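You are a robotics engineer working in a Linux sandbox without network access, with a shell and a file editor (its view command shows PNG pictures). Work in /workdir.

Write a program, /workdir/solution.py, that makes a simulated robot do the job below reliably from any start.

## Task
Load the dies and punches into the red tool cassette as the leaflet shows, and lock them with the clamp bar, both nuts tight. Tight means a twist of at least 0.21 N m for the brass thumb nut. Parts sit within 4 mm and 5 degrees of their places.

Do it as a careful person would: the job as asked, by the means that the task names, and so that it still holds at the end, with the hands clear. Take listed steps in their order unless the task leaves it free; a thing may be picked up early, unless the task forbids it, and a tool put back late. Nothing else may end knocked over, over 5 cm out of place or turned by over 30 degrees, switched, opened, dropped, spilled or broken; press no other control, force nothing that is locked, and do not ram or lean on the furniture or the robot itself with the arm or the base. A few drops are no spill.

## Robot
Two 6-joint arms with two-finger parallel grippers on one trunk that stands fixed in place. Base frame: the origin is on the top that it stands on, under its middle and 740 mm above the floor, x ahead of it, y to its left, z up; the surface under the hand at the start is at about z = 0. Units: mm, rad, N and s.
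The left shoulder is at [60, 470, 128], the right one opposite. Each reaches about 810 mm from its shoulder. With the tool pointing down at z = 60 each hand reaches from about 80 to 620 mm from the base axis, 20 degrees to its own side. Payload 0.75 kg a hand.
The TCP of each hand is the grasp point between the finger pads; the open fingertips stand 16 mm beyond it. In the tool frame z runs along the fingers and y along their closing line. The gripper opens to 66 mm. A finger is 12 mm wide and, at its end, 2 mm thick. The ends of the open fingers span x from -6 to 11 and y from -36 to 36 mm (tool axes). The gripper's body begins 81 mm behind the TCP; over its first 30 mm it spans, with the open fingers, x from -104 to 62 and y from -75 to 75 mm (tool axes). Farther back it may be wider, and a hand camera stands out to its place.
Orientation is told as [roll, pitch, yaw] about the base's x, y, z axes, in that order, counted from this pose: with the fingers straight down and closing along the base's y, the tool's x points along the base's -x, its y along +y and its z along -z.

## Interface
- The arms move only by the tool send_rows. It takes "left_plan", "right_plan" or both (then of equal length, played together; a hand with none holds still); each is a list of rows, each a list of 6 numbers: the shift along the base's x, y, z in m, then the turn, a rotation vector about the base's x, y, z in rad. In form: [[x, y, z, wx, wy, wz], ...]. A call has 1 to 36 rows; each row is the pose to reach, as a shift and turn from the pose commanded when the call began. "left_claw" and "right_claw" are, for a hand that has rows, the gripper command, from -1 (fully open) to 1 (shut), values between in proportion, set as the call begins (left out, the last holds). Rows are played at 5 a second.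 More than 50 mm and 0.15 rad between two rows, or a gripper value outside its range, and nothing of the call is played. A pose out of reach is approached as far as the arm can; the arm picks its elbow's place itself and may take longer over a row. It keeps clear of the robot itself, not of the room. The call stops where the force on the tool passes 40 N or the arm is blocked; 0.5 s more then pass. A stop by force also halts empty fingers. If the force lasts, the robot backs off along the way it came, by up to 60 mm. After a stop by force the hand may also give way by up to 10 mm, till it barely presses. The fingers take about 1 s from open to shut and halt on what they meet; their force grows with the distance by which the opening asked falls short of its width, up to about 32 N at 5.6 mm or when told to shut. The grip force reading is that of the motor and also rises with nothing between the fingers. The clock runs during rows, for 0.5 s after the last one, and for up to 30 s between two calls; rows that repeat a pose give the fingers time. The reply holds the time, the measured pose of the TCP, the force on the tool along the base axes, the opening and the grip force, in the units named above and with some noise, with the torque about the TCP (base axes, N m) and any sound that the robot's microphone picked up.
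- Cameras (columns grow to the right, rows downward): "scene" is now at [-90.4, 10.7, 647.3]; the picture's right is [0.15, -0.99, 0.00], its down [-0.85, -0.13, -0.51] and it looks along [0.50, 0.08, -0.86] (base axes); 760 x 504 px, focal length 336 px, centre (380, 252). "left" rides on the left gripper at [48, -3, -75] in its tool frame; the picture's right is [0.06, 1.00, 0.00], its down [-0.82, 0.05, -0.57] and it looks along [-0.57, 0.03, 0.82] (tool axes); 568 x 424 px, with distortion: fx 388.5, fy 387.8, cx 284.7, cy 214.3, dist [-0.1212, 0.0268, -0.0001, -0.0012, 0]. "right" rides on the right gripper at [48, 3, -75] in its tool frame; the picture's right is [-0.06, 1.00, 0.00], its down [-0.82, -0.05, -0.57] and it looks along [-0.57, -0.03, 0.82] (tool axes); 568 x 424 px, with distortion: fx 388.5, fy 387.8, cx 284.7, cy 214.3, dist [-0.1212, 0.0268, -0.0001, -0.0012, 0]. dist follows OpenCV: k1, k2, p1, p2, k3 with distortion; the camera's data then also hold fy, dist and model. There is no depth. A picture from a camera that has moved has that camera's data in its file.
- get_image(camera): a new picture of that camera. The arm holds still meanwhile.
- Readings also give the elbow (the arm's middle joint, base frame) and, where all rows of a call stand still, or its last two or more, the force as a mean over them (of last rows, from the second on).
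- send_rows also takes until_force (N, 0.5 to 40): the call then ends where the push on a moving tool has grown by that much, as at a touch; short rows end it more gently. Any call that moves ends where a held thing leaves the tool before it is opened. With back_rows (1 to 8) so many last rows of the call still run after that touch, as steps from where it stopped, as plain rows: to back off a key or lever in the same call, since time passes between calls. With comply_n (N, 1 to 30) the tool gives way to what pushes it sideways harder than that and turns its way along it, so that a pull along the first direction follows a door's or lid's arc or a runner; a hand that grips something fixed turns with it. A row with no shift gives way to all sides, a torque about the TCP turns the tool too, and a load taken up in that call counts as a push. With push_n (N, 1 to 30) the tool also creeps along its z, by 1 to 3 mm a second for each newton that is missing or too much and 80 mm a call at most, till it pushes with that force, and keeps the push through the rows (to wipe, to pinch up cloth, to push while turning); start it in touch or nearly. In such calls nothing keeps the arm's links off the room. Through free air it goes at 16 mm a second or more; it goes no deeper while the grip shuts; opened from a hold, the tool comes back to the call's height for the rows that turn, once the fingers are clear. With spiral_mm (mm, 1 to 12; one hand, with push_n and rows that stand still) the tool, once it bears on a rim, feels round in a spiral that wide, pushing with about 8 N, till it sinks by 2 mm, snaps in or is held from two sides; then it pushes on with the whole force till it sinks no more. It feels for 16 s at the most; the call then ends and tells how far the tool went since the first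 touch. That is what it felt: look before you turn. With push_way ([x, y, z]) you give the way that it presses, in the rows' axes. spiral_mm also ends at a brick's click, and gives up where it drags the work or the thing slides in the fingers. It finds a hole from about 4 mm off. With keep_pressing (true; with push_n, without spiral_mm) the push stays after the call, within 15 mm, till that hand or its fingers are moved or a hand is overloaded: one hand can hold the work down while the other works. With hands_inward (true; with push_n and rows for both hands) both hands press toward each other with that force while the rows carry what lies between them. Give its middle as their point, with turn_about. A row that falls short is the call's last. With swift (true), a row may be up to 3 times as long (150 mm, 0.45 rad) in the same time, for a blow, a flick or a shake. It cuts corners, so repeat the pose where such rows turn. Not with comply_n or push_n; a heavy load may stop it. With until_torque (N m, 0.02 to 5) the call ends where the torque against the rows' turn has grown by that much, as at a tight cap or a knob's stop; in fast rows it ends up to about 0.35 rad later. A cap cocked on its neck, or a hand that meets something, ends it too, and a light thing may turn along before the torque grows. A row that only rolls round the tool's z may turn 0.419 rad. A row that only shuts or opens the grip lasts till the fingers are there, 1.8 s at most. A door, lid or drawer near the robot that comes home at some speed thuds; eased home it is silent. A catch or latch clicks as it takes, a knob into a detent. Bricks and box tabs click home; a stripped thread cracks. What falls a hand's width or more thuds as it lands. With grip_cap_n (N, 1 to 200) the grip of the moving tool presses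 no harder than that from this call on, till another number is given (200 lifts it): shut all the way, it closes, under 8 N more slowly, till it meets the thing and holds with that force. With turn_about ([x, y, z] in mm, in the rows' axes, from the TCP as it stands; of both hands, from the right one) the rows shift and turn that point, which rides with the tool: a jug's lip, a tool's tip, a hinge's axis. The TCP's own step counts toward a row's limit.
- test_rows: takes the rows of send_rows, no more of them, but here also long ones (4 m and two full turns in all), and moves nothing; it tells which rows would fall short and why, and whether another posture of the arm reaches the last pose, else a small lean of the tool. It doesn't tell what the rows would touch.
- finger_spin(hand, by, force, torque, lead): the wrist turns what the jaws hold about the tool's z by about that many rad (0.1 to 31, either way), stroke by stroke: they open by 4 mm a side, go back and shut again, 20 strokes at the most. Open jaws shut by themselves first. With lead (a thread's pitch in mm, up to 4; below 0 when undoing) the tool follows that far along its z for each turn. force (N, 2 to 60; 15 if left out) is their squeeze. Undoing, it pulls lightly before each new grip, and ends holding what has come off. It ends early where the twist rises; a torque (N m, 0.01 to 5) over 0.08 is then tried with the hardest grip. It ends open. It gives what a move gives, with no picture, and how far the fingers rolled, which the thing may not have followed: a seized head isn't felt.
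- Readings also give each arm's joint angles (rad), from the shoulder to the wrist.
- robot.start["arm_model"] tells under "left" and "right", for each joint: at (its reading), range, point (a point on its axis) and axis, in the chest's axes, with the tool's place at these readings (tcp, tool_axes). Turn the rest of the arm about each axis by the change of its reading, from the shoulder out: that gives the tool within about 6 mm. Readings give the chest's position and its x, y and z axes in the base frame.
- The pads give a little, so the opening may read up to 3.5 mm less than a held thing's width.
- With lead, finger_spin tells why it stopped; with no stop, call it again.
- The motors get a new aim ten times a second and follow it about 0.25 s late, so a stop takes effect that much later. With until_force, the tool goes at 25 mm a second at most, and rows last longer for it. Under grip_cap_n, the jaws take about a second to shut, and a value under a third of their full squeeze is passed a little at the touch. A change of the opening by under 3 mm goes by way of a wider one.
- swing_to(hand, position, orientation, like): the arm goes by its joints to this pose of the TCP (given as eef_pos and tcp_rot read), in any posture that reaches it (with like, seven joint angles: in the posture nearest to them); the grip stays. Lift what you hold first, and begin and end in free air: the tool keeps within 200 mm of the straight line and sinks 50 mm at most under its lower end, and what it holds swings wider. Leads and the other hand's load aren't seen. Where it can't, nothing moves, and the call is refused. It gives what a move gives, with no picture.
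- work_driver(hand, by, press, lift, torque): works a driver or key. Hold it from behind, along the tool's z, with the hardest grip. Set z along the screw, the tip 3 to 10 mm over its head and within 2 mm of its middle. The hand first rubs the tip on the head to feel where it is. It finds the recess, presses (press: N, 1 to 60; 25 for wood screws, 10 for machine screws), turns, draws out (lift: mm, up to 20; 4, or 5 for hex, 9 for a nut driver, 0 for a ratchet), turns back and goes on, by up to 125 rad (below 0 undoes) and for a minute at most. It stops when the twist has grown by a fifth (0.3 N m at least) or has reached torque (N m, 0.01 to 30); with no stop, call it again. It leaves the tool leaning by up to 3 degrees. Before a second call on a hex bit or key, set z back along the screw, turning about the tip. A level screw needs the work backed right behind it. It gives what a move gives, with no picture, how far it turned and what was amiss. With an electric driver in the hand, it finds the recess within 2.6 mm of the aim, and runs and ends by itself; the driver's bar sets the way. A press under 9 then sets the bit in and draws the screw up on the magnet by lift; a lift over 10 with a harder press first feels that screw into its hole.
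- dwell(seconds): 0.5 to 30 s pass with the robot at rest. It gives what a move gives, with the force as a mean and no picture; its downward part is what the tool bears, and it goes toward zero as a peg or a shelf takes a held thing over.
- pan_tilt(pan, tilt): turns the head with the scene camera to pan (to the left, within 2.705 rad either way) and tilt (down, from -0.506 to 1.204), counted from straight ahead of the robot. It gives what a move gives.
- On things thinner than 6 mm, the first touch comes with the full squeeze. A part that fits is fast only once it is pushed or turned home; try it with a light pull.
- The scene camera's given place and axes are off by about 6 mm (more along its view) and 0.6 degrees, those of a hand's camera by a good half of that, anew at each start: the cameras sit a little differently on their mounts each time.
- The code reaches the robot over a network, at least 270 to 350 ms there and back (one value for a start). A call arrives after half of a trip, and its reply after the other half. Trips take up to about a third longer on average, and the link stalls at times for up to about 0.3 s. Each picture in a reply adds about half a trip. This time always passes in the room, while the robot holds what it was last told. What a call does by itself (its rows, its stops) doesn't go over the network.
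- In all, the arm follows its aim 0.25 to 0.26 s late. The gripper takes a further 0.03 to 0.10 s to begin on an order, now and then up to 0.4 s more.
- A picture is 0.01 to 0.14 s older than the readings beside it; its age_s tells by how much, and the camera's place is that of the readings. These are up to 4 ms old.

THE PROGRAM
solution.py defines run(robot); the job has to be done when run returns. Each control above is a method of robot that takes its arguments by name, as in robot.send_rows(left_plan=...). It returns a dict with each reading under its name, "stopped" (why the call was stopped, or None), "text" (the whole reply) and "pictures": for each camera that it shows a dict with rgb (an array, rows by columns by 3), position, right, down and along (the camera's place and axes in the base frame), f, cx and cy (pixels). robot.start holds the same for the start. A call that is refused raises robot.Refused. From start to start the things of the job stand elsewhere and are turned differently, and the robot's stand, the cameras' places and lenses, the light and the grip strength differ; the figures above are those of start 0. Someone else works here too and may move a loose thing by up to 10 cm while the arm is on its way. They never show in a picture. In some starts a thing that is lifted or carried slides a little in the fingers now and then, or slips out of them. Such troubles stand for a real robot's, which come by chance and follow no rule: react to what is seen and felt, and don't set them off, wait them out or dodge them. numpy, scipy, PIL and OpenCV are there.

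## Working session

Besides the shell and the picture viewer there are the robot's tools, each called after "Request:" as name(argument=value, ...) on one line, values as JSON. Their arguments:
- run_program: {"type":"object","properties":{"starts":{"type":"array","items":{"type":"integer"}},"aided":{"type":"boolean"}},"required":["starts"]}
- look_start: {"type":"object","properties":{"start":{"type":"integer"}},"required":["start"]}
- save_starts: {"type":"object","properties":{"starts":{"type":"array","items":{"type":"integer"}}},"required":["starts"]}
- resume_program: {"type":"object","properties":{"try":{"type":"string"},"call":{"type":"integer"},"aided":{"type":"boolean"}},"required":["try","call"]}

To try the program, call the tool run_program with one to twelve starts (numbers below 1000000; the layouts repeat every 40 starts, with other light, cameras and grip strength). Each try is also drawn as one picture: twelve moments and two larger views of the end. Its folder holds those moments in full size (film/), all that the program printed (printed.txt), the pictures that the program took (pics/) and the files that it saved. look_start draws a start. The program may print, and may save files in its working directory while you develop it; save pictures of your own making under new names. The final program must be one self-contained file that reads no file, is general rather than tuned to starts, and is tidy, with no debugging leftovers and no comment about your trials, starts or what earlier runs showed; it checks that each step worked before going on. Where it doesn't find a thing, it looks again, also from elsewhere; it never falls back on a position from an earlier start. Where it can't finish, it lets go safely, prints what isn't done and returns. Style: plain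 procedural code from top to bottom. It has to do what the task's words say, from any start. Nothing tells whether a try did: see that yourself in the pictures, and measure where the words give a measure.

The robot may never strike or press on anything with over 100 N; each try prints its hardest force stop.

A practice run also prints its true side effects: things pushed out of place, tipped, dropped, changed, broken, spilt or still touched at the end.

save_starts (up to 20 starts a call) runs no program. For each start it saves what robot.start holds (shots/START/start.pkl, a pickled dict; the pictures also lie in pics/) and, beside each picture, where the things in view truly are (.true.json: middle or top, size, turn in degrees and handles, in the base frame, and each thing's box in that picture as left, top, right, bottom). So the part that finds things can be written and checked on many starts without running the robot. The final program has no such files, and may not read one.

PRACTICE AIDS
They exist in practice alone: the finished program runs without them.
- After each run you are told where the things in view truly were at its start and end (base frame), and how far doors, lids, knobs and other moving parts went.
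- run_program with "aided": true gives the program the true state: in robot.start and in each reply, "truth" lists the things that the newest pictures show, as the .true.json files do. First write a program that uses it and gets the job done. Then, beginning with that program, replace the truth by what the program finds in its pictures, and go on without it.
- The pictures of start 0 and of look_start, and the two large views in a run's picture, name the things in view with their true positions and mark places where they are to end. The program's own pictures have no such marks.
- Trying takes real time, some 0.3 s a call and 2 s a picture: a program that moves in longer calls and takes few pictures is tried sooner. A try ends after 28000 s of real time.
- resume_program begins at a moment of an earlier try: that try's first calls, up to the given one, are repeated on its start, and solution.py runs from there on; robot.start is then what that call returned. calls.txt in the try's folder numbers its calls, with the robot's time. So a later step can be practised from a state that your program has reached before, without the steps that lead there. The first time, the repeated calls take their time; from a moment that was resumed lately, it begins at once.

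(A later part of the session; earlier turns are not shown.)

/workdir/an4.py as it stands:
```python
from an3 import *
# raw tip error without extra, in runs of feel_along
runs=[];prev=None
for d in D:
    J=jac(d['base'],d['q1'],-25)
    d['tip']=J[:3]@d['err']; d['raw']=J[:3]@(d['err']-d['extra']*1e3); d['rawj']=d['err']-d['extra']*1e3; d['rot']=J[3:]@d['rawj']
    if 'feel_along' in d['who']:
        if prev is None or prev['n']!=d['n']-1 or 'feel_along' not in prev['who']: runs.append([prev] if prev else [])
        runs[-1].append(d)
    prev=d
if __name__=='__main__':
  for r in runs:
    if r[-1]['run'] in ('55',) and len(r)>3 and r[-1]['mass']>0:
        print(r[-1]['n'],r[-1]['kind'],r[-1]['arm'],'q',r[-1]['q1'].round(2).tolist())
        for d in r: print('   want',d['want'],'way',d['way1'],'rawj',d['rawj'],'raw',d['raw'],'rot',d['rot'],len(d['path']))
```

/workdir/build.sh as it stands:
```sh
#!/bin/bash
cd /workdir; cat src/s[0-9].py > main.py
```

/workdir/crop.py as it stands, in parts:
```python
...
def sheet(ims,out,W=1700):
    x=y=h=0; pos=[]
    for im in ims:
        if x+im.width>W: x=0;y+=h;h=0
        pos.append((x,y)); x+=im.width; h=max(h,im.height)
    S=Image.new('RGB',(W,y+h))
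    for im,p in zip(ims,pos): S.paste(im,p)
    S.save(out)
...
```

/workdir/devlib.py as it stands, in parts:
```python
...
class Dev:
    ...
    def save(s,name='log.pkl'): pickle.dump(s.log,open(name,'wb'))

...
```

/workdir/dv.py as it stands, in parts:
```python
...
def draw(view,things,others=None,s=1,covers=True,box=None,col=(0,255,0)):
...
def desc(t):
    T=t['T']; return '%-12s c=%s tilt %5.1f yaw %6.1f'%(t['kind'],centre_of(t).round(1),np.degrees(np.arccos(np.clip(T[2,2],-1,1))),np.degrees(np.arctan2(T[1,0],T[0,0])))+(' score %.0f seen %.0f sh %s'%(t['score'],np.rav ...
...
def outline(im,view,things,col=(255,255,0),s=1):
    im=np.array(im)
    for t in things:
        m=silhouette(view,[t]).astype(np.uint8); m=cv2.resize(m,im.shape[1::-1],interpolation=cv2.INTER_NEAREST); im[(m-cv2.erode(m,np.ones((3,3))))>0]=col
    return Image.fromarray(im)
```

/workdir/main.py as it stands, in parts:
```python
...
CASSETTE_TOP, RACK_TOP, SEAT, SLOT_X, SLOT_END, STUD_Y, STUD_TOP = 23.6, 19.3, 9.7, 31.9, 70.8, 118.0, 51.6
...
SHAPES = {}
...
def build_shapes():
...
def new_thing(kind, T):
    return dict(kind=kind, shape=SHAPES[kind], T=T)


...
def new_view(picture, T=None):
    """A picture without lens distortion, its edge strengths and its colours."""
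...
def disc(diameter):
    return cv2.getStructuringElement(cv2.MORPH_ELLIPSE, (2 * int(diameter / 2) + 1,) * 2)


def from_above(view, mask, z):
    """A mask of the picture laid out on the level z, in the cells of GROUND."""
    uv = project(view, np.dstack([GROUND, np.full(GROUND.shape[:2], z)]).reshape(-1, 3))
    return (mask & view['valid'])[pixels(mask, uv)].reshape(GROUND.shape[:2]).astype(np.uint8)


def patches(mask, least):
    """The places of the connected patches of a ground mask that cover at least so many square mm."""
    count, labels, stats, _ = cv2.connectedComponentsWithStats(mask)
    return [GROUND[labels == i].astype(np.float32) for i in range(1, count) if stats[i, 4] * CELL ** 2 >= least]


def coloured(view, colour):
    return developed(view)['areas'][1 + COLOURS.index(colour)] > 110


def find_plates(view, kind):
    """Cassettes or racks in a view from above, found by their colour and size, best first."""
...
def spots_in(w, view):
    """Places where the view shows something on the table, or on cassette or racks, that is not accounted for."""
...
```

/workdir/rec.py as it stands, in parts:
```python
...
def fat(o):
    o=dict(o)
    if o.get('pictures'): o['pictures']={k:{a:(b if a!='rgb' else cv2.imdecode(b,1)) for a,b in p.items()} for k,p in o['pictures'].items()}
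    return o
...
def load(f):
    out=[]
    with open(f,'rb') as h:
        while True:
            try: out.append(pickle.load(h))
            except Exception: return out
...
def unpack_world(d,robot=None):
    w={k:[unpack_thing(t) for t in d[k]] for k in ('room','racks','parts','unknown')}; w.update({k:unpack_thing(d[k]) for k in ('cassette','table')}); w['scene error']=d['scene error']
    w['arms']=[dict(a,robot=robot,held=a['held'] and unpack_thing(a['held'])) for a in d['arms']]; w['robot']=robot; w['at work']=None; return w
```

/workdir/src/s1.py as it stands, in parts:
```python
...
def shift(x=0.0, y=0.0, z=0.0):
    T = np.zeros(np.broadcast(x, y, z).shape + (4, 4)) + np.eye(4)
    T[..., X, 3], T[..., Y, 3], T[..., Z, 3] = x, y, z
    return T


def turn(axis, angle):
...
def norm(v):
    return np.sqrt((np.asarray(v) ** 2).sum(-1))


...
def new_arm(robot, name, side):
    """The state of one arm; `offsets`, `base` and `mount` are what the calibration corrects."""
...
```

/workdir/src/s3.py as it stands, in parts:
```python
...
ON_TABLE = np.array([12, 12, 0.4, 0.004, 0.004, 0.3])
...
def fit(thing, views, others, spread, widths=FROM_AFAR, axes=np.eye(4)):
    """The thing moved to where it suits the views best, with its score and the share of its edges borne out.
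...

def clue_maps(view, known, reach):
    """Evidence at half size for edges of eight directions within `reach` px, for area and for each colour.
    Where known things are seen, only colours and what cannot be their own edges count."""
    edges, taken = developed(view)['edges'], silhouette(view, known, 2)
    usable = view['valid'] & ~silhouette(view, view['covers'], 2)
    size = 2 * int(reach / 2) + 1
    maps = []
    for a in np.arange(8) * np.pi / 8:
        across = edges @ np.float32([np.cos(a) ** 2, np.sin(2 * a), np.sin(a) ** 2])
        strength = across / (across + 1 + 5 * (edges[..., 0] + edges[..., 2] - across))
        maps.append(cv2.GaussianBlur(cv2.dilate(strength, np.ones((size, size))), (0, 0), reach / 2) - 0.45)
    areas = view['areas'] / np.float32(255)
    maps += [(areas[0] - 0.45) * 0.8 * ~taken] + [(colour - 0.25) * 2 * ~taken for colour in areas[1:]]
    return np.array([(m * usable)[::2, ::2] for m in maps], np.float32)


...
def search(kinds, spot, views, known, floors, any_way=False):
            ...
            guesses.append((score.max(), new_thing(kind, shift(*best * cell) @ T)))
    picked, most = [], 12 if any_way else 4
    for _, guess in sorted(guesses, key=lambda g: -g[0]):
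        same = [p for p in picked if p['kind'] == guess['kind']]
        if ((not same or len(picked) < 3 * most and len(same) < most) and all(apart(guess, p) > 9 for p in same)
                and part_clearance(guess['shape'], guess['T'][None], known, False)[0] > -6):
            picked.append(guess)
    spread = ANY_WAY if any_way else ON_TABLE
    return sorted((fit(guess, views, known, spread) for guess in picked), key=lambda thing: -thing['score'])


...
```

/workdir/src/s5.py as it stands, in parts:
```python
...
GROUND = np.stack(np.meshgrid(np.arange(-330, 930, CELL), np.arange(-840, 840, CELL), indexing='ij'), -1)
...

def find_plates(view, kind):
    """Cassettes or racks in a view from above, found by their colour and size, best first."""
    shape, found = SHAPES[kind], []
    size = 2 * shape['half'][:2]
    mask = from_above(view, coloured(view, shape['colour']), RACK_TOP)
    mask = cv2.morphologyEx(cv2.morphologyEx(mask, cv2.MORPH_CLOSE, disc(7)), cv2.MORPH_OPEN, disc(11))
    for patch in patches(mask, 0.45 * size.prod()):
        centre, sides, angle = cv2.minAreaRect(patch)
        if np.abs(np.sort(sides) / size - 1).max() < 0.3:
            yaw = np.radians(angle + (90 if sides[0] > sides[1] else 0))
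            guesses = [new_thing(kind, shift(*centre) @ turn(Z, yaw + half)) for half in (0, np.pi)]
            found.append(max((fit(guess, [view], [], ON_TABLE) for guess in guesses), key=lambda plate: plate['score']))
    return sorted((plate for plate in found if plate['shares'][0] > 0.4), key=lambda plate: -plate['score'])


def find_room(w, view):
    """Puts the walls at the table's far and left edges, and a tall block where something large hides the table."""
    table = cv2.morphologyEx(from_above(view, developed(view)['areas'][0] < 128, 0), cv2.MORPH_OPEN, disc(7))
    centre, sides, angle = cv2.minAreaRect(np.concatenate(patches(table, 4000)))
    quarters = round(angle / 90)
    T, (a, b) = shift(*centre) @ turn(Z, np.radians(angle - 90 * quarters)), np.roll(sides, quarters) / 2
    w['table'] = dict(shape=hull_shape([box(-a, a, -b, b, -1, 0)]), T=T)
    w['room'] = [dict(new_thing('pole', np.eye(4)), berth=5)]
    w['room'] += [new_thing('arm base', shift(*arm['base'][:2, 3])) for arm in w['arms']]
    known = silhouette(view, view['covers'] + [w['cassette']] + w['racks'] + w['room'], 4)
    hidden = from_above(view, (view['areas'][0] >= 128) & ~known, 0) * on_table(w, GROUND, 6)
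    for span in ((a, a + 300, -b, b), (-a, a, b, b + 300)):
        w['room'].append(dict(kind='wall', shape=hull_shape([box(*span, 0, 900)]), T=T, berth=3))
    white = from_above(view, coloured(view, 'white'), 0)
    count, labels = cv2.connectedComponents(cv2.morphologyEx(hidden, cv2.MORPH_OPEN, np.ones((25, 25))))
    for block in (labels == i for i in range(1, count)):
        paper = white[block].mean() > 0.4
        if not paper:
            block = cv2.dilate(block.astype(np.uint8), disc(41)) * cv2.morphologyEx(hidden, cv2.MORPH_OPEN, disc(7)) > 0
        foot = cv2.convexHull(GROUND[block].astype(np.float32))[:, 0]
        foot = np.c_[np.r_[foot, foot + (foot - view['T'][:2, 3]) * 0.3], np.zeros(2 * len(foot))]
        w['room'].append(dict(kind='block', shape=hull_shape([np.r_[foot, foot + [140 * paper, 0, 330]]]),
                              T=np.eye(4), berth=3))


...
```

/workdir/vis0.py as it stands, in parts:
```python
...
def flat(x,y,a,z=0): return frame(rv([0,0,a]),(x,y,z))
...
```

View /tmp/o.png

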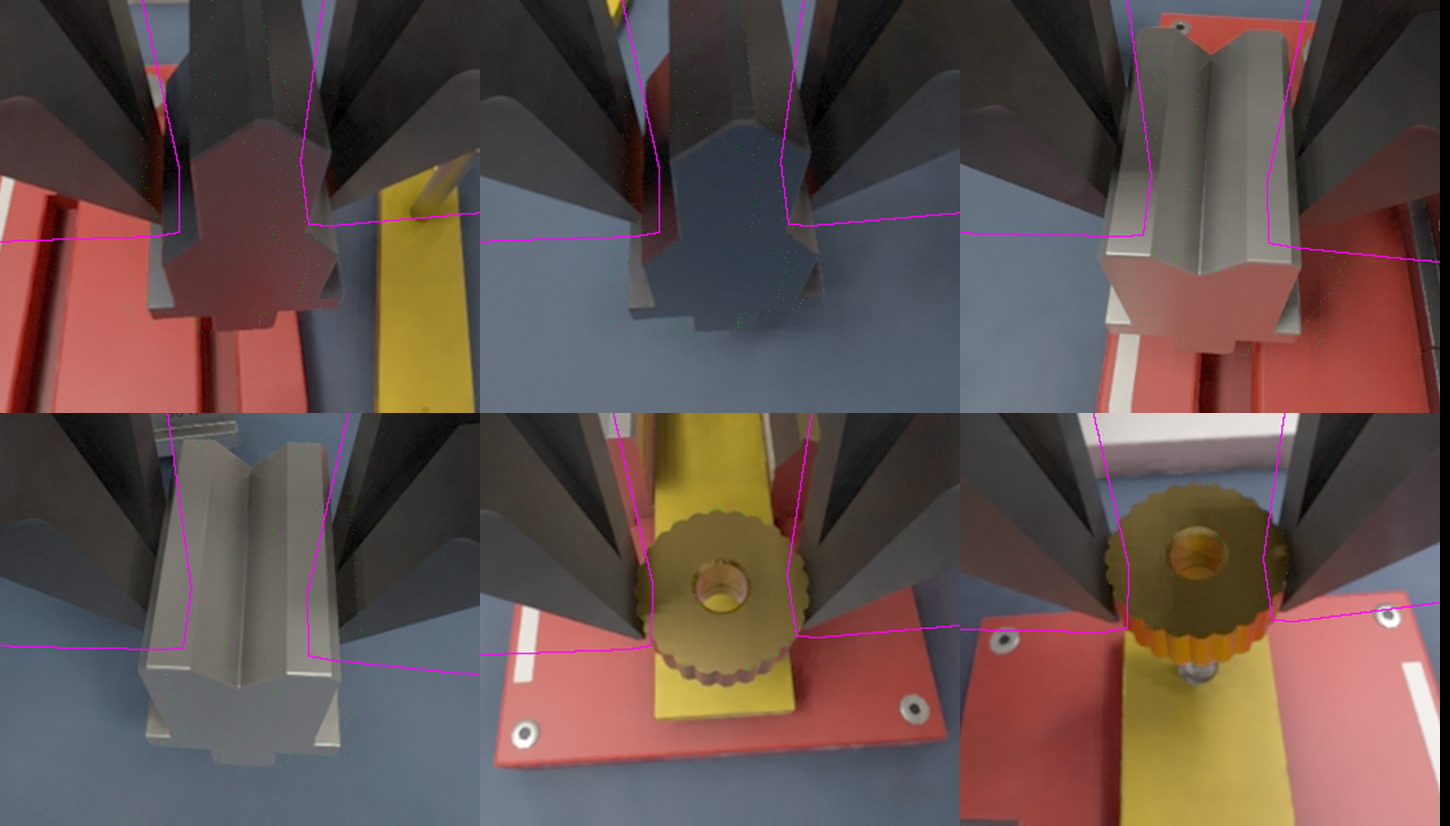

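```bash
cd /workdir; cut -c1-170 runs/025_start52/trace.txt | head -48; cat > v2.py <<'E'
from dv import *
import rec,sys
build_shapes()
run=sys.argv[1]; call=int(sys.argv[2])
L=rec.load('runs/%s/log.pk'%run)
n,tag,d=[s for s in rec.load('runs/%s/snaps.pk'%run) if s[0]>=call][0]; w=rec.unpack_world(d)
i=max(i for i in range(n+3) if L[i][0]=='get_image' and L[i][1]['camera']=='scene')
v=new_view(rec.fat(L[i][2])['pictures']['scene']); v.update(T=v['T']@w['scene error'],covers=sum(map(whole_arm,w['arms']),[]))
print(n,tag,i,[(s[:2].tolist(),round(float(a),2)) for s,a in spots_in(w,v)])
im=outline(draw(v,w['parts'],s=2),v,[t for t in w['room'] if t['kind']!='wall']+[w['table']]); im.save('/tmp/o.png')
E
python3 v2.py 025_start52 10
```

```text
  51   172   spot [420.1 157.7] 3 clamp bar    c=[402.5 152.7  46.6] tilt   0.2 yaw   97.3 score 475 seen 682 sh [0.7  0.   0.94] cpu 1
  56   192   spot [201. 222.] 3 yellow die   c=[208.  223.8  29.6] tilt   0.1 yaw   39.2 score 287 seen 493 sh [0.65 0.99 0.8 ] cpu 4
  61   210   spot [198. 315.] 3 green die    c=[201.  316.7  29.6] tilt   0.1 yaw  116.2 score 277 seen 568 sh [0.59 0.98 0.82] cpu 2
  65   226   spot [111. 117.] 3 ear punch    c=[102.7 113.9  40.5] tilt   0.1 yaw -155.9 score 345 seen 608 sh [0.65 0.96 0.  ] cpu 2
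  69   243   spot [216. 564.] 3 red die      c=[214.9 560.4  29.3] tilt   0.1 yaw   76.9 score 170 seen 392 sh [0.55 0.96 0.45] cpu 2
  74   263   spot [471. -42.] 3 orange punch c=[466.4 -43.4  39.6] tilt   0.1 yaw   86.7 score 295 seen 494 sh [0.65 0.96 0.87] cpu 2
  79   285   spot [ 447. -228.] 3 ear punch    c=[ 447.9 -231.1   40. ] tilt   0.3 yaw  -51.3 score 304 seen 559 sh [0.6  0.95 0.  ] cpu 2
  83   297   spot [ 141. -183.] 3 blue punch   c=[ 138.5 -180.2   39.9] tilt   0.1 yaw  145.1 score 230 seen 449 sh [0.63 0.97 0.97] cpu 2
  88   314   spot [ 132. -291.] 3 nut          c=[ 135.6 -295.8    8.2] tilt   0.1 yaw    6.2 score 97 seen 167 sh [0.67 0.   0.85] cpu 1
  92   331   spot [ 672. -357.] 3 None cpu 7
  99   365   spot [468. 180.] 3 nut          c=[470.2 177.9   8.5] tilt   0.2 yaw    3.7 score 124 seen 206 sh [0.65 0.   0.89] cpu 2
 103   380   spot [444. 186.] 3 nut          c=[470.3 178.    8.6] tilt   0.1 yaw    5.1 score 126 seen 203 sh [0.67 0.   0.89] cpu 2
 107   393   spot [444. 186.] 3 nut          c=[470.5 177.7   8.1] tilt   0.1 yaw    2.1 score 80 seen 180 sh [0.64 0.   0.82] cpu 2
 111   407   spot [444. 186.] 3 nut          c=[470.3 178.1   8.5] tilt   0.1 yaw    2.2 score 122 seen 203 sh [0.65 0.   0.89] cpu 2
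 115   419   spot [444. 186.] 3 nut          c=[470.1 178.1   8.6] tilt   0.1 yaw    1.0 score 121 seen 205 sh [0.64 0.   0.88] cpu 1
 119   432   spot [444. 186.] 3 nut          c=[470.2 178.    8.6] tilt   0.1 yaw    1.0 score 123 seen 204 sh [0.65 0.   0.89] cpu 2
 124   446   spot [444. 186.] 3 nut          c=[470.4 178.    8.5] tilt   0.1 yaw    4.5 score 124 seen 202 sh [0.66 0.   0.88] cpu 2
 129   460   spot [444. 186.] 3 nut          c=[470.2 178.    8.6] tilt   0.1 yaw    4.1 score 124 seen 206 sh [0.65 0.   0.88] cpu 2
 133   473   spot [444. 186.] 3 nut          c=[470.2 178.1   8.6] tilt   0.1 yaw    2.6 score 121 seen 206 sh [0.64 0.   0.89] cpu 2
 137   486   spot [444. 186.] 3 nut          c=[470.2 178.    8.5] tilt   0.1 yaw    3.0 score 122 seen 206 sh [0.64 0.   0.89] cpu 2
 142   501   spot [444. 186.] 3 nut          c=[470.3 178.1   8.5] tilt   0.1 yaw   -0.0 score 124 seen 203 sh [0.66 0.   0.89] cpu 2
 146   514   spot [444. 186.] 3 nut          c=[470.1 177.9   8.5] tilt   0.1 yaw    4.3 score 124 seen 204 sh [0.65 0.   0.89] cpu 2
 150   527   spot [444. 186.] 3 nut          c=[470.1 178.1   8.6] tilt   0.1 yaw   -0.7 score 125 seen 202 sh [0.67 0.   0.89] cpu 2
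 154   540   spot [444. 186.] 3 nut          c=[470.3 177.9   8.6] tilt   0.0 yaw    3.4 score 118 seen 201 sh [0.64 0.   0.88] cpu 2
 159   554   spot [444. 186.] 3 nut          c=[470.1 178.    8.6] tilt   0.1 yaw    4.9 score 125 seen 205 sh [0.66 0.   0.89] cpu 2
 163   567   spot [444. 186.] 3 nut          c=[470.2 178.    8.5] tilt   0.1 yaw    3.5 score 122 seen 206 sh [0.65 0.   0.89] cpu 2
 168   581   spot [444. 186.] 3 nut          c=[470.2 178.    8.3] tilt   0.1 yaw    1.2 score 84 seen 182 sh [0.65 0.   0.82] cpu 2
 172   594   spot [444. 186.] 3 nut          c=[470.2 178.    8.6] tilt   0.1 yaw    5.0 score 125 seen 205 sh [0.66 0.   0.89] cpu 2
 177   608   spot [444. 186.] 3 nut          c=[470.3 177.9   8.5] tilt   0.1 yaw    2.4 score 119 seen 204 sh [0.64 0.   0.88] cpu 2
 181   621   spot [444. 186.] 3 nut          c=[470.3 177.9   8.6] tilt   0.1 yaw    5.0 score 123 seen 205 sh [0.66 0.   0.88] cpu 2
 203   696 look_over: had 0 now 10 unknown [array([ 132., -291.]), array([ 672., -357.])]
 203   696 PLAN ear punch    c=[102.7 113.9  40.5] tilt   0.1 yaw -155.9 score left cost 2.5 theta 0 width 26.0 open 36.0 last True -> c=[325.5 187.2  50. ] tilt   0.0 ya
 206   705   fit pick ear punch    c=[102.9 113.4  40.2] tilt   0.3 yaw -156.1 score 125 seen 211 sh [0.71 0.98 0.  ] moved [ 0.01 -0.48 -0.24 -0.05  0.25 -0.2 ]
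 210   713   feel True 2.0,-0.5,-0.5 0.2,-0.3,-0.8 -1.1,-0.8,0.1 3.0,1.1,-0.3
 217   731   in hand True open 26.0 slid [ 0.19  0.08 -0.16  0.03  0.35 -0.1 ] cpu 0
 220   737   feel True -0.5,-1.6,-0.1 -0.3,1.6,0.9 0.2,0.3,0.5
 222   740   lower from 25 False miss [-0.03 -0.86  3.02] rot [-0.42 -0.4  -0.03]
 224   742   in hand True open 26.0 slid [-0.26  0.06  3.22 -0.24 -0.43 -0.3 ] cpu 0
 226   746   feel True 0.3,-0.2,0.9 -0.1,0.5,0.6
 228   749   lower from 17 True miss [ 0.5  -0.25 -0.11] rot [-0.27  0.19 -0.01]
 232   755   fit set_down ear punch    c=[326.  187.1  49.9] tilt   0.2 yaw   90.1 score 130 seen 210 sh [0.73 1.   0.  ] moved [ 0.71 -0.09 -0.05 -0.01 -0.24 -0.02]
 232   755 PRINT Setback: the left arm finds no clear way
 232   755 RECOVER NoneType: None
 241   782   spot [ 132. -291.] 3 nut          c=[ 135.7 -296.1    8.3] tilt   0.1 yaw    2.6 score 107 seen 166 sh [0.72 0.   0.88] cpu 1
 246   806   spot [ 672. -357.] 3 None cpu 6
 251   829   askew blue die     c=[294.9 191.9  83.7] tilt  99.0 yaw   84.8 score 55 seen 463 sh [0.23 0.97 0.  ]
 251   829   spot [325.97 181.04] 3 None cpu 39
 272   934   spot [ 348. -216.] 3 None cpu 14
45 look_over 47 [([111.0, 117.0], 0.84), ([132.0, -291.0], 0.67), ([141.0, -183.0], 0.77), ([198.0, 315.0], 0.85), ([201.0, 222.0], 0.67), ([216.0, 564.0], 0.84), ([390.0, 183.0], 0.95), ([393.0, 123.0], 0.98), ([435.0, -216.0], 0.76), ([444.0, -42.0], 0.55), ([456.0, 177.0], 0.94)]
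```

View /tmp/o.png

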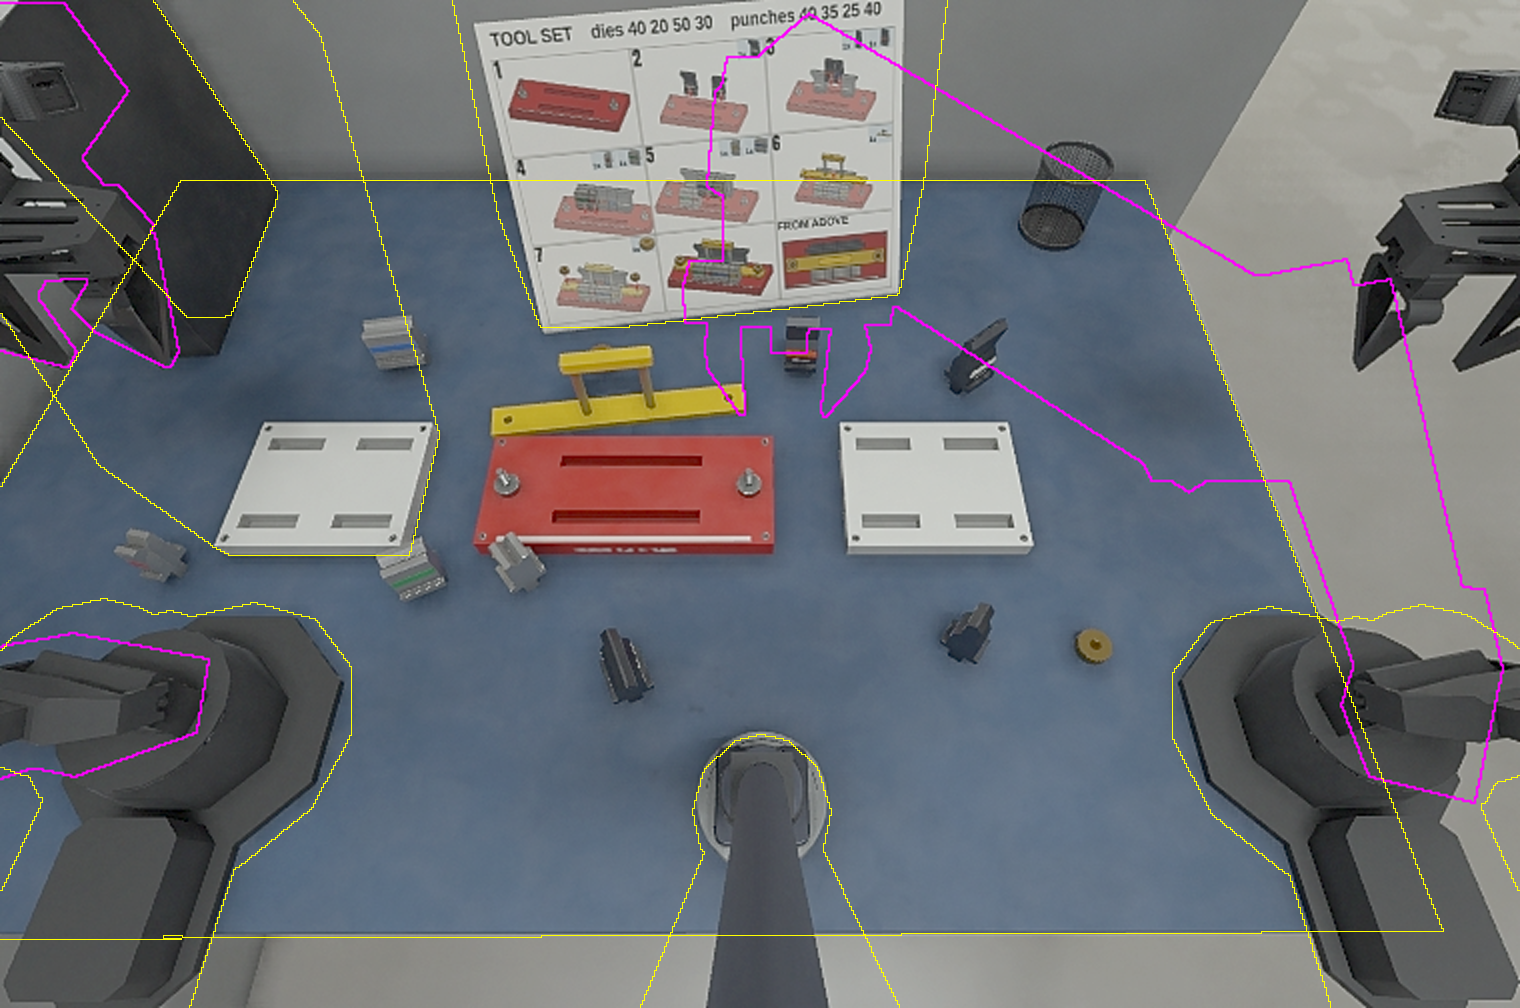

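```bash
cd /workdir; cat > v3.py <<'E'
from dv import *
import rec,sys
build_shapes()
L=rec.load('runs/025_start52/log.pk')
i=min(i for i in range(20) if L[i][0]=='get_image' and L[i][1]['camera']=='scene')
v=new_view(rec.fat(L[i][2])['pictures']['scene'])
for kind in ('rack',):
    shape=SHAPES[kind]; size=2*shape['half'][:2]
    m0=from_above(v, coloured(v, shape['colour']), RACK_TOP)
    mask = cv2.morphologyEx(cv2.morphologyEx(m0, cv2.MORPH_CLOSE, disc(7)), cv2.MORPH_OPEN, disc(11))
    for patch in patches(mask, 0.45 * size.prod()): print(cv2.minAreaRect(patch))
    sheet([Image.fromarray(m[::-1,::-1]*255).convert('RGB') for m in (m0,mask)],'/tmp/o.png',1200)
print([desc(p) for p in find_plates(v,'rack')])
E
python3 v3.py; ls shots | wc -l; ls shots/0; cat mkworlds.py | head -30; ls runs/024_start5
```

```text
((-112.5, -222.0), (354.0, 39.0), 90.0)
((-112.5, 183.0), (294.0, 39.0), 90.0)
((521.9999389648438, -669.0), (809.9998779296875, 341.99993896484375), -0.0)
((282.0, 412.5), (195.0, 168.0), 90.0)
((292.5, -168.00001525878906), (173.99996948242188, 146.99996948242188), 90.0)
((732.2202758789062, 53.190673828125), (424.04248046875, 562.4259033203125), 8.880659103393555)
['rack         c=[ 294.9 -169.6    9.2] tilt   0.2 yaw -180.0 score 234 seen 246 sh [0.82 0.   0.9 ]']
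40
pics
start.pkl
from dv import *
import rec,json
build_shapes(); W={}
class R: pass
for s in range(40):
    r=R(); r.start=pickle.load(open(f'shots/{s}/start.pkl','rb'))
    w={'robot':r,'arms':[new_arm(r,'left',1),new_arm(r,'right',-1)],'at work':None,'scene error':np.eye(4),'parts':[],'unknown':[]}
    v=new_view(r.start['pictures']['scene']); v['covers']=sum(map(whole_arm,w['arms']),[])
    c=find_plates(v,'cassette'); w.update(cassette=c[0],racks=find_plates(v,'rack')); find_room(w,v)
    th=json.load(open(f'shots/{s}/pics/000_scene.true.json'))['things']
    for t in th:
        if t['name'] not in KIND: continue
        k=KIND[t['name']]; sh=SHAPES[k]; y=np.radians(t['yaw']); ti=np.radians(t['tilt'])
        if k=='clamp bar' or t['tilt']==0: Rs=[turn(Z,y)]
        elif t['tilt']==90: Rs=[turn(Z,a)@turn(Y,-np.pi/2) for a in np.arange(24)*np.pi/12]
        else: Rs=[turn(Z,y)@turn(X,sg*ti) for sg in (1,-1)]
        c=[]
        for Rr in Rs:
            T=shift(*(np.array(t['centre'][:2])-put(Rr,sh['centre'])[:2]),-put(Rr,sh['corners'])[:,2].min())@Rr
            c.append((fit(new_thing(k,T),[v],[],ON_TABLE*[.5,.5,1,1,1,.1])['score'] if len(Rs)>1 else 0,T))
        w['parts'].append(new_thing(k,max(c,key=lambda a:a[0])[1]))
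    print(s,len(w['parts']),len(w['racks']),w['cassette']['T'][:2,3],[t['kind'] for t in w['room'][5:]],'min gap %.1f'%min(part_clearance(p['shape'],p['T'][None],things_about(w,p),False)[0] for p in w['parts']),flush=True)
    W[s]=rec.pack_world(w)
pickle.dump(W,open('worlds.pk','wb'))
calls.txt
cases.pk
film
film.png
log.pk
pics
printed.txt
solution.py
```

View /tmp/o.png

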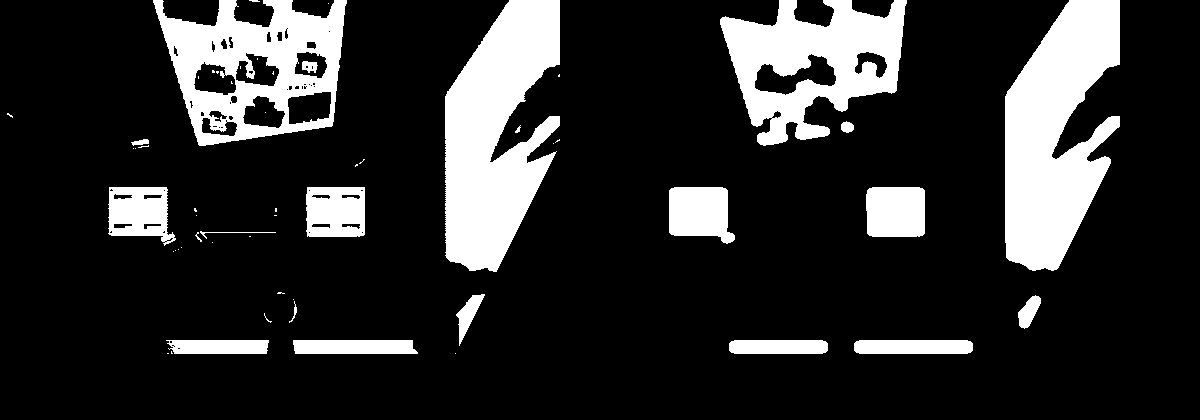

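```bash
cd /workdir; python3 - <<'E'
s=open('src/s5.py').read()
a=s.index('def find_plates('); b=s.index('def find_room(')
s=s[:a]+'''def find_plates(view, kind):
    """Cassettes or racks in a view from above, found by their colour and size, best first."""
    shape, yaws, matches, found = SHAPES[kind], np.radians(np.arange(0, 180, 4)), [], []
    mask = from_above(view, coloured(view, shape['colour']), RACK_TOP).astype(np.float32)
    offsets = GROUND[:121, :121] - GROUND[60, 60]
    for yaw in yaws:
        beyond = (np.abs(offsets @ turn(Z, yaw)[:2, :2]) - shape['half'][:2]).max(-1)
        inside, around = beyond < 0, (beyond > 6) & (beyond < 24)
        matches.append(cv2.filter2D(mask, -1, inside / inside.sum() - around / around.sum()))
    best, yaws = np.max(matches, 0), yaws[np.argmax(matches, 0)]
    while best.max() > 0.4:
        centre, yaw = GROUND.reshape(-1, 2)[best.argmax()], yaws.flat[best.argmax()]
        best[norm(GROUND - centre) < 150] = 0
        guesses = [new_thing(kind, shift(*centre) @ turn(Z, yaw + half)) for half in (0, np.pi)]
        found.append(max((fit(guess, [view], [], ON_TABLE) for guess in guesses), key=score_of))
    return sorted((plate for plate in found if plate['shares'][0] > 0.5), key=score_of, reverse=True)


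'''+s[b:]
open('src/s5.py','w').write(s)
s=open('src/s3.py').read()
s=s.replace('''def clue_maps(''','''def score_of(thing):
    return thing['score']


def clue_maps(''')
s=s.replace("key=lambda thing: -thing['score'])","key=score_of, reverse=True)")
open('src/s3.py','w').write(s)
E
./build.sh; cat > v4.py <<'E'
from dv import *
import rec,sys,glob
build_shapes()
class R: pass
def scenes():
    for s in range(40):
        r=R(); r.start=pickle.load(open(f'shots/{s}/start.pkl','rb')); yield 's%d'%s,r,r.start['pictures']['scene']
    for f in sorted(glob.glob('runs/02[4-9]*/log.pk')+glob.glob('runs/0[3-9]*/log.pk')):
        L=[]
        with open(f,'rb') as h:
            for _ in range(14): L.append(pickle.load(h))
        i=min(i for i in range(14) if L[i][0]=='get_image'); r=R(); r.start=L[i-1][2]; yield f[5:-7],r,rec.fat(L[i][2])['pictures']['scene']
if __name__=='__main__':
  for name,r,p in scenes():
    w={'robot':r,'arms':[new_arm(r,'left',1),new_arm(r,'right',-1)]}
    v=new_view(p); v['covers']=sum(map(whole_arm,w['arms']),[]); t=time.time()
    c=find_plates(v,'cassette'); k=find_plates(v,'rack')
    print(name,len(c),len(k),' '.join('%.2f'%x['shares'][0] for x in c+k),[(x['T'][:2,3]-c[0]['T'][:2,3]).round().tolist() for x in k if c and abs(abs(x['T'][1,3]-c[0]['T'][1,3])-300)>6] or '',end=' | ')
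  print(time.time()-t)
E
python3 v4.py
```

```text
s0 1 2 0.68 0.74 0.79  | s1 1 2 0.76 0.80 0.84  | s2 1 2 0.68 0.78 0.74 [[6.0, -293.0]] | s3 1 2 0.74 0.88 0.78  | s4 1 2 0.76 0.88 0.83  | s5 1 2 0.69 0.85 0.74  | s6 1 2 0.73 0.85 0.74  | s7 1 2 0.75 0.88 0.81  | s8 1 2 0.74 0.82 0.85  | s9 1 2 0.78 0.83 0.82  | s10 1 2 0.77 0.81 0.84  | s11 1 2 0.69 0.75 0.74  | s12 1 2 0.75 0.84 0.87  | s13 1 2 0.79 0.88 0.85  | s14 1 2 0.69 0.82 0.72  | s15 1 2 0.75 0.80 0.85  | s16 1 2 0.75 0.88 0.84  | s17 1 2 0.75 0.82 0.77  | s18 1 2 0.72 0.86 0.67  | s19 1 2 0.74 0.81 0.85  | s20 1 2 0.64 0.71 0.61 [[13.0, -308.0]] | s21 1 2 0.63 0.76 0.63 [[14.0, 307.0]] | s22 1 2 0.74 0.76 0.73  | s23 1 3 0.77 0.79 0.51 0.82 [[-452.0, -40.0]] | s24 1 2 0.77 0.83 0.85  | s25 1 2 0.78 0.91 0.88  | s26 1 2 0.75 0.83 0.86  | s27 1 2 0.71 0.85 0.73  | s28 1 2 0.66 0.76 0.72  | s29 1 2 0.73 0.81 0.76  | s30 1 2 0.78 0.89 0.87  | s31 1 2 0.68 0.80 0.79  | s32 1 2 0.75 0.79 0.84  | s33 1 2 0.75 0.74 0.85  | s34 1 2 0.78 0.83 0.91  | s35 1 2 0.77 0.82 0.88  | s36 1 2 0.75 0.77 0.77  | s37 1 2 0.73 0.83 0.75  | s38 1 2 0.72 0.75 0.62  | s39 1 2 0.67 0.71 0.82 [[6.0, -294.0]] | 024_start0 1 2 0.70 0.82 0.75  | 024_start26 1 2 0.74 0.83 0.86  | 024_start42 1 2 0.78 0.87 0.77  | 024_start43 1 2 0.71 0.84 0.77  | 024_start44 1 2 0.76 0.91 0.86  | 024_start46 1 2 0.69 0.79 0.70 [[9.0, 293.0]] | 024_start48 1 2 0.75 0.85 0.88  | 024_start49 1 2 0.71 0.75 0.72  | 024_start5 1 2 0.66 0.78 0.80  | 024_start50 1 2 0.79 0.87 0.83  | 024_start51 1 2 0.75 0.82 0.78  | 024_start7 1 2 0.76 0.88 0.82  | 025_start45 1 2 0.71 0.79 0.80  | 025_start52 1 2 0.70 0.82 0.85  | 025_start55 1 2 0.76 0.89 0.79  | 025_start59 1 2 0.74 0.88 0.77  | 2.1366090774536133
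```

```bash
cd /workdir; awk '$1>=200 && $1<=218 || $1>=292 && $1<=310' runs/025_start45/trace.txt | cut -c1-210; python3 - <<'E'
from an4 import *
for d in D:
    if d['run']=='45' and (205<=d['n']<=214 or 297<=d['n']<=307): print(d['n'],d['who'],'tip',d['tip'],'want',d['want'],'extra',d['extra']*1e3)
E
grep -h "fit screw_down" runs/025_start{45,55,59}/trace.txt | awk '{print $1,$(NF-13),$(NF-12),$(NF-11),$(NF-10)}' | head -0; grep -h -E "fit screw_down|nut:" runs/025_start59/trace.txt | cut -c1-200 | tail -22
```

```text
 201   595   fit set_down orange punch c=[ 462.9 -300.3   40.7] tilt   0.2 yaw  149.9 score 170 seen 200 sh [0.76 1.   0.9 ] moved [ 2.81 -0.43  0.42 -0.2   0.1  -0.1 ]
 203   602 look_over: had 11 now 11 unknown [array([ 669., -552.])]
 203   602 PLAN orange punch c=[ 462.9 -300.3   40.7] tilt   0.2 yaw  149.9 sc right cost 2.7 theta 0 width 26.0 open 36.0 last True -> c=[322.6 -56.8  50. ] tilt   0.0 yaw   90.0 cpu 1
 206   612   fit pick orange punch c=[ 461.5 -300.8   40.2] tilt   0.1 yaw  149.8 score 91 seen 160 sh [0.72 0.87 0.  ] moved [-1.25 -0.26 -0.48  0.3  -0.19 -0.12]
 210   619   feel True -0.7,-1.4,-1.2 1.1,0.2,0.1 -0.6,0.3,-0.3 -0.0,-1.1,-0.4
 217   633   in hand False open 25.8 slid [-0.  0.  0.  0. -0.  0.] cpu 2
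 217   633 PRINT Setback: the orange punch is not to be made out in the hand
 217   633 RECOVER NoneType: None
 292   774   fit set_down blue punch   c=[322.7 -88.3  50. ] tilt   0.0 yaw  -90.0 score 29 seen 55 sh [0.73 1.   0.  ] moved [ 0.05 -0.57  0.07 -0.01 -0.03 -0.01]
 294   780 look_over: had 11 now 11 unknown [array([ 669., -552.])]
 294   780 PLAN green die    c=[406.1 198.6  29.7] tilt   0.2 yaw    3.0 score left cost 2.5 theta 0 width 26.0 open 36.0 last True -> c=[258.8 -19.1  39.1] tilt   0.0 yaw   90.0 cpu 1
 297   787   fit pick green die    c=[406.3 199.   29.9] tilt   0.2 yaw    2.9 score 123 seen 186 sh [0.79 1.   0.  ] moved [ 0.26  0.33  0.26 -0.1  -0.1  -0.13]
 301   794   feel True 2.5,0.8,-0.3 -2.2,-1.3,-1.2 1.7,1.2,1.0 -0.8,-1.0,-1.4
 309   811   in hand False open 25.7 slid [-0.  0. -0.  0. -0. -0.] cpu 2
 309   811 PRINT Setback: the green die is not to be made out in the hand
 309   811 RECOVER NoneType: None
 488  1133   nut: z 58.9 spin 0.83 lag 28 twist 0.40 open 28.4 [('brass thumb ', [290.0, 148.0, 49.0], 97.0, 0)]
 491  1136   fit screw_down nut          c=[292.5 144.   48.8] tilt   0.4 yaw  105.1 score 46 seen 68 sh [0.72 0.   0.88] moved [-0.04 -0.09 -0.48 -0.05  0.02  0.08]
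 503  1154   nut: z 60.9 spin 0.83 lag 29 twist 0.37 open 28.2 [('brass thumb ', [290.0, 148.0, 49.0], 95.0, 0)]
 506  1156   fit screw_down nut          c=[292.5 144.   48.6] tilt   0.4 yaw  105.2 score 42 seen 69 sh [0.66 0.   0.88] moved [-0.01 -0.04 -0.15 -0.06  0.03  0.06]
 512  1172   nut: z 65.7 spin -0.32 lag 0 twist 0.08 open 0.0 [('brass thumb ', [290.0, 148.0, 49.0], 92.0, 0)]
 523  1188   nut: z 58.3 spin 0.46 lag 39 twist 0.57 open 28.7 [('brass thumb ', [290.0, 148.0, 49.0], 92.0, 0)]
 526  1192   fit screw_down nut          c=[292.6 144.   48.7] tilt   0.3 yaw  105.1 score 40 seen 67 sh [0.64 0.   0.89] moved [ 0.09 -0.03  0.03 -0.1  -0.04 -0.05]
 535  1204   nut: z 59.9 spin 0.46 lag 33 twist 0.46 open 28.7 [('brass thumb ', [290.0, 148.0, 49.0], 91.0, 0)]
 538  1207   fit screw_down nut          c=[292.7 144.   48.5] tilt   0.1 yaw  105.1 score 40 seen 68 sh [0.63 0.   0.9 ] moved [ 0.07  0.01 -0.14 -0.08 -0.07 -0.05]
 565  1279   fit screw_down nut          c=[291.2 -92.2  56.4] tilt   0.2 yaw   89.3 score 39 seen 68 sh [0.6  0.   0.96] moved [ 0.15  0.11  0.38 -0.06 -0.17 -0.01]
 574  1296   nut: z 66.2 spin 2.59 lag 9 twist 0.11 open 28.6 [('brass thumb ', [290.0, 148.0, 49.0], 91.0, 0), ('brass thumb ', [290.0, -88.0, 55.0], 17.0, 0)]
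 577  1299   fit screw_down nut          c=[291.2 -92.2  55.2] tilt   0.4 yaw   89.3 score 35 seen 68 sh [0.53 0.   0.97] moved [-0.05  0.01 -1.15  0.26 -0.14 -0.02]
 584  1316   nut: z 66.1 spin 2.58 lag 15 twist 0.10 open 28.2 [('brass thumb ', [290.0, 148.0, 49.0], 91.0, 0), ('brass thumb ', [290.0, -88.0, 54.0], 79.0, 0)]
 587  1319   fit screw_down nut          c=[291.2 -91.9  53.9] tilt   0.7 yaw   89.3 score 37 seen 69 sh [0.56 0.   0.96] moved [ 0.01  0.31 -1.29  0.24 -0.13  0.04]
 596  1337   nut: z 65.6 spin 2.58 lag 17 twist 0.05 open 27.9 [('brass thumb ', [290.0, 148.0, 49.0], 91.0, 0), ('brass thumb ', [290.0, -88.0, 53.0], 141.0, 0)]
 599  1340   fit screw_down nut          c=[291.2 -92.   52.9] tilt   0.7 yaw   89.4 score 41 seen 68 sh [0.63 0.   0.95] moved [ 0.   -0.03 -1.    0.17  0.04  0.07]
 608  1359   nut: z 66.0 spin 2.59 lag 16 twist 0.03 open 28.8 [('brass thumb ', [290.0, 148.0, 49.0], 91.0, 0), ('brass thumb ', [290.0, -88.0, 52.0], -157.0, 0)]
 611  1362   fit screw_down nut          c=[291.1 -92.   52.3] tilt   0.9 yaw   89.5 score 42 seen 68 sh [0.65 0.   0.95] moved [-0.01 -0.04 -0.62  0.18 -0.01  0.09]
 620  1381   nut: z 65.4 spin 2.59 lag 11 twist 0.01 open 28.3 [('brass thumb ', [290.0, 148.0, 49.0], 91.0, 0), ('brass thumb ', [290.0, -88.0, 51.0], -97.0, 0)]
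 623  1384   fit screw_down nut          c=[291.1 -92.   51.1] tilt   1.0 yaw   89.6 score 32 seen 69 sh [0.5  0.   0.93] moved [-0.02  0.04 -1.25  0.15  0.1   0.07]
 632  1403   nut: z 64.6 spin 2.58 lag 14 twist 0.03 open 29.0 [('brass thumb ', [290.0, 148.0, 49.0], 91.0, 0), ('brass thumb ', [290.0, -88.0, 50.0], -35.0, 0)]
 635  1406   fit screw_down nut          c=[291.2 -92.   50.3] tilt   1.0 yaw   89.6 score 29 seen 69 sh [0.46 0.   0.92] moved [ 0.04  0.05 -0.71  0.04  0.09  0.  ]Traceback (most recent call last):
  File "<stdin>", line 1, in <module>
  File "/workdir/an4.py", line 1, in <module>
    from an3 import *
  File "/workdir/an3.py", line 1, in <module>
    from an1 import *
  File "/workdir/an1.py", line 8, in <module>
    d['g']=lag(a,d['q1'],np.zeros(6))*1e3; d['f']=lag(a,d['q1'],np.ones(6))*1e3-d['g']
           ~~~^^^^^^^^^^^^^^^^^^^^^^^
TypeError: lag() takes 2 positional arguments but 3 were given
```

```bash
cd /workdir; python3 - <<'E'
import rec,numpy as np
L=rec.load('runs/025_start45/log.pk')
for i in list(range(206,216))+list(range(297,308)):
    n,k,o=L[i]; h='right' if i<250 else 'left'
    if h+'_eef_pos' in o: print(i,n,len(k.get(h+'_plan',[])),k.get(h+'_claw'),o[h+'_eef_pos'],o[h+'_tcp_rot'],o[h+'_opening'],o[h+'_wrist_force'],o['stopped'],[t['centre'] for t in o.get('truth',[]) if ('orange' if i<250 else 'green') in t['name']])
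E
```

```text
207 send_rows 6 None [459.1, -301.7, 80.6] [0.035, 0.019, 2.648] 36.7 [1.6, 1.2, 4.6] None [[461.0, -301.0, 40.0]]
208 send_rows 4 None [460.9, -299.9, 68.9] [0.037, 0.021, 2.655] 36.7 [2.5, 0.4, 5.6] None [[461.0, -301.0, 40.0]]
209 send_rows 4 None [459.1, -299.8, 55.5] [0.031, 0.023, 2.651] 36.7 [2.0, 0.9, 5.5] None [[461.0, -301.0, 40.0]]
210 send_rows 4 None [459.6, -301.1, 42.3] [0.031, 0.023, 2.649] 36.7 [0.9, 0.6, 5.9] None [[461.0, -301.0, 40.0]]
211 send_rows 2 None [459.9, -297.9, 43.3] [0.028, 0.021, 2.657] 36.7 [-11.3, -6.1, -0.4] None [[461.0, -301.0, 40.0]]
212 send_rows 2 None [458.0, -302.9, 40.0] [0.042, 0.017, 2.656] 36.7 [9.5, 5.0, 0.6] None [[461.0, -301.0, 40.0]]
213 send_rows 2 None [460.8, -296.7, 44.1] [0.019, 0.024, 2.655] 36.7 [7.1, 3.5, -4.4] None [[461.0, -301.0, 40.0]]
214 send_rows 1 1.0 [460.8, -295.8, 44.5] [0.015, 0.023, 2.653] 25.8 [4.4, 1.7, -1.4] None [[463.0, -297.0, 40.0]]
215 send_rows 7 None [461.3, -295.0, 71.4] [0.014, 0.026, 2.653] 25.8 [0.6, 0.0, -12.9] None [[464.0, -296.0, 67.0]]
298 send_rows 5 None [411.3, 201.1, 85.1] [0.009, 0.005, 0.007] 36.0 [2.5, -3.9, 6.7] None [[406.0, 199.0, 30.0]]
299 send_rows 4 None [406.6, 198.9, 71.2] [0.014, 0.005, -0.003] 36.0 [3.6, -1.3, 6.0] None [[406.0, 199.0, 30.0]]
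300 send_rows 4 None [410.5, 201.3, 60.4] [0.012, 0.009, 0.005] 36.0 [3.4, -3.4, 6.8] None [[406.0, 199.0, 30.0]]
301 send_rows 5 None [407.9, 199.0, 45.0] [0.009, 0.007, 0.003] 36.0 [5.0, -2.7, 5.9] None [[406.0, 199.0, 30.0]]
302 send_rows 2 None [409.6, 201.5, 46.1] [0.018, 0.007, 0.004] 36.0 [-6.1, 2.8, -7.3] None [[406.0, 199.0, 30.0]]
303 send_rows 2 None [407.5, 197.9, 46.7] [0.005, 0.009, -0.003] 36.0 [15.5, -10.9, -1.7] None [[406.0, 199.0, 30.0]]
304 send_rows 2 None [410.0, 203.0, 45.9] [0.01, 0.007, 0.003] 36.0 [10.9, -8.4, 0.4] None [[406.0, 199.0, 30.0]]
305 send_rows 1 1.0 [410.2, 203.5, 46.1] [0.014, 0.003, 0.014] 25.7 [9.0, -6.5, 0.5] None [[406.0, 202.0, 30.0]]
306 send_rows 7 None [410.7, 203.8, 73.6] [0.01, -0.003, 0.021] 25.7 [0.1, -0.2, -14.0] None [[406.0, 202.0, 57.0]]
307 send_rows 19 None [311.3, 90.2, 149.8] [-0.028, 0.002, 0.949] 25.7 [-0.6, 2.5, -13.6] None [[308.0, 85.0, 133.0]]
```

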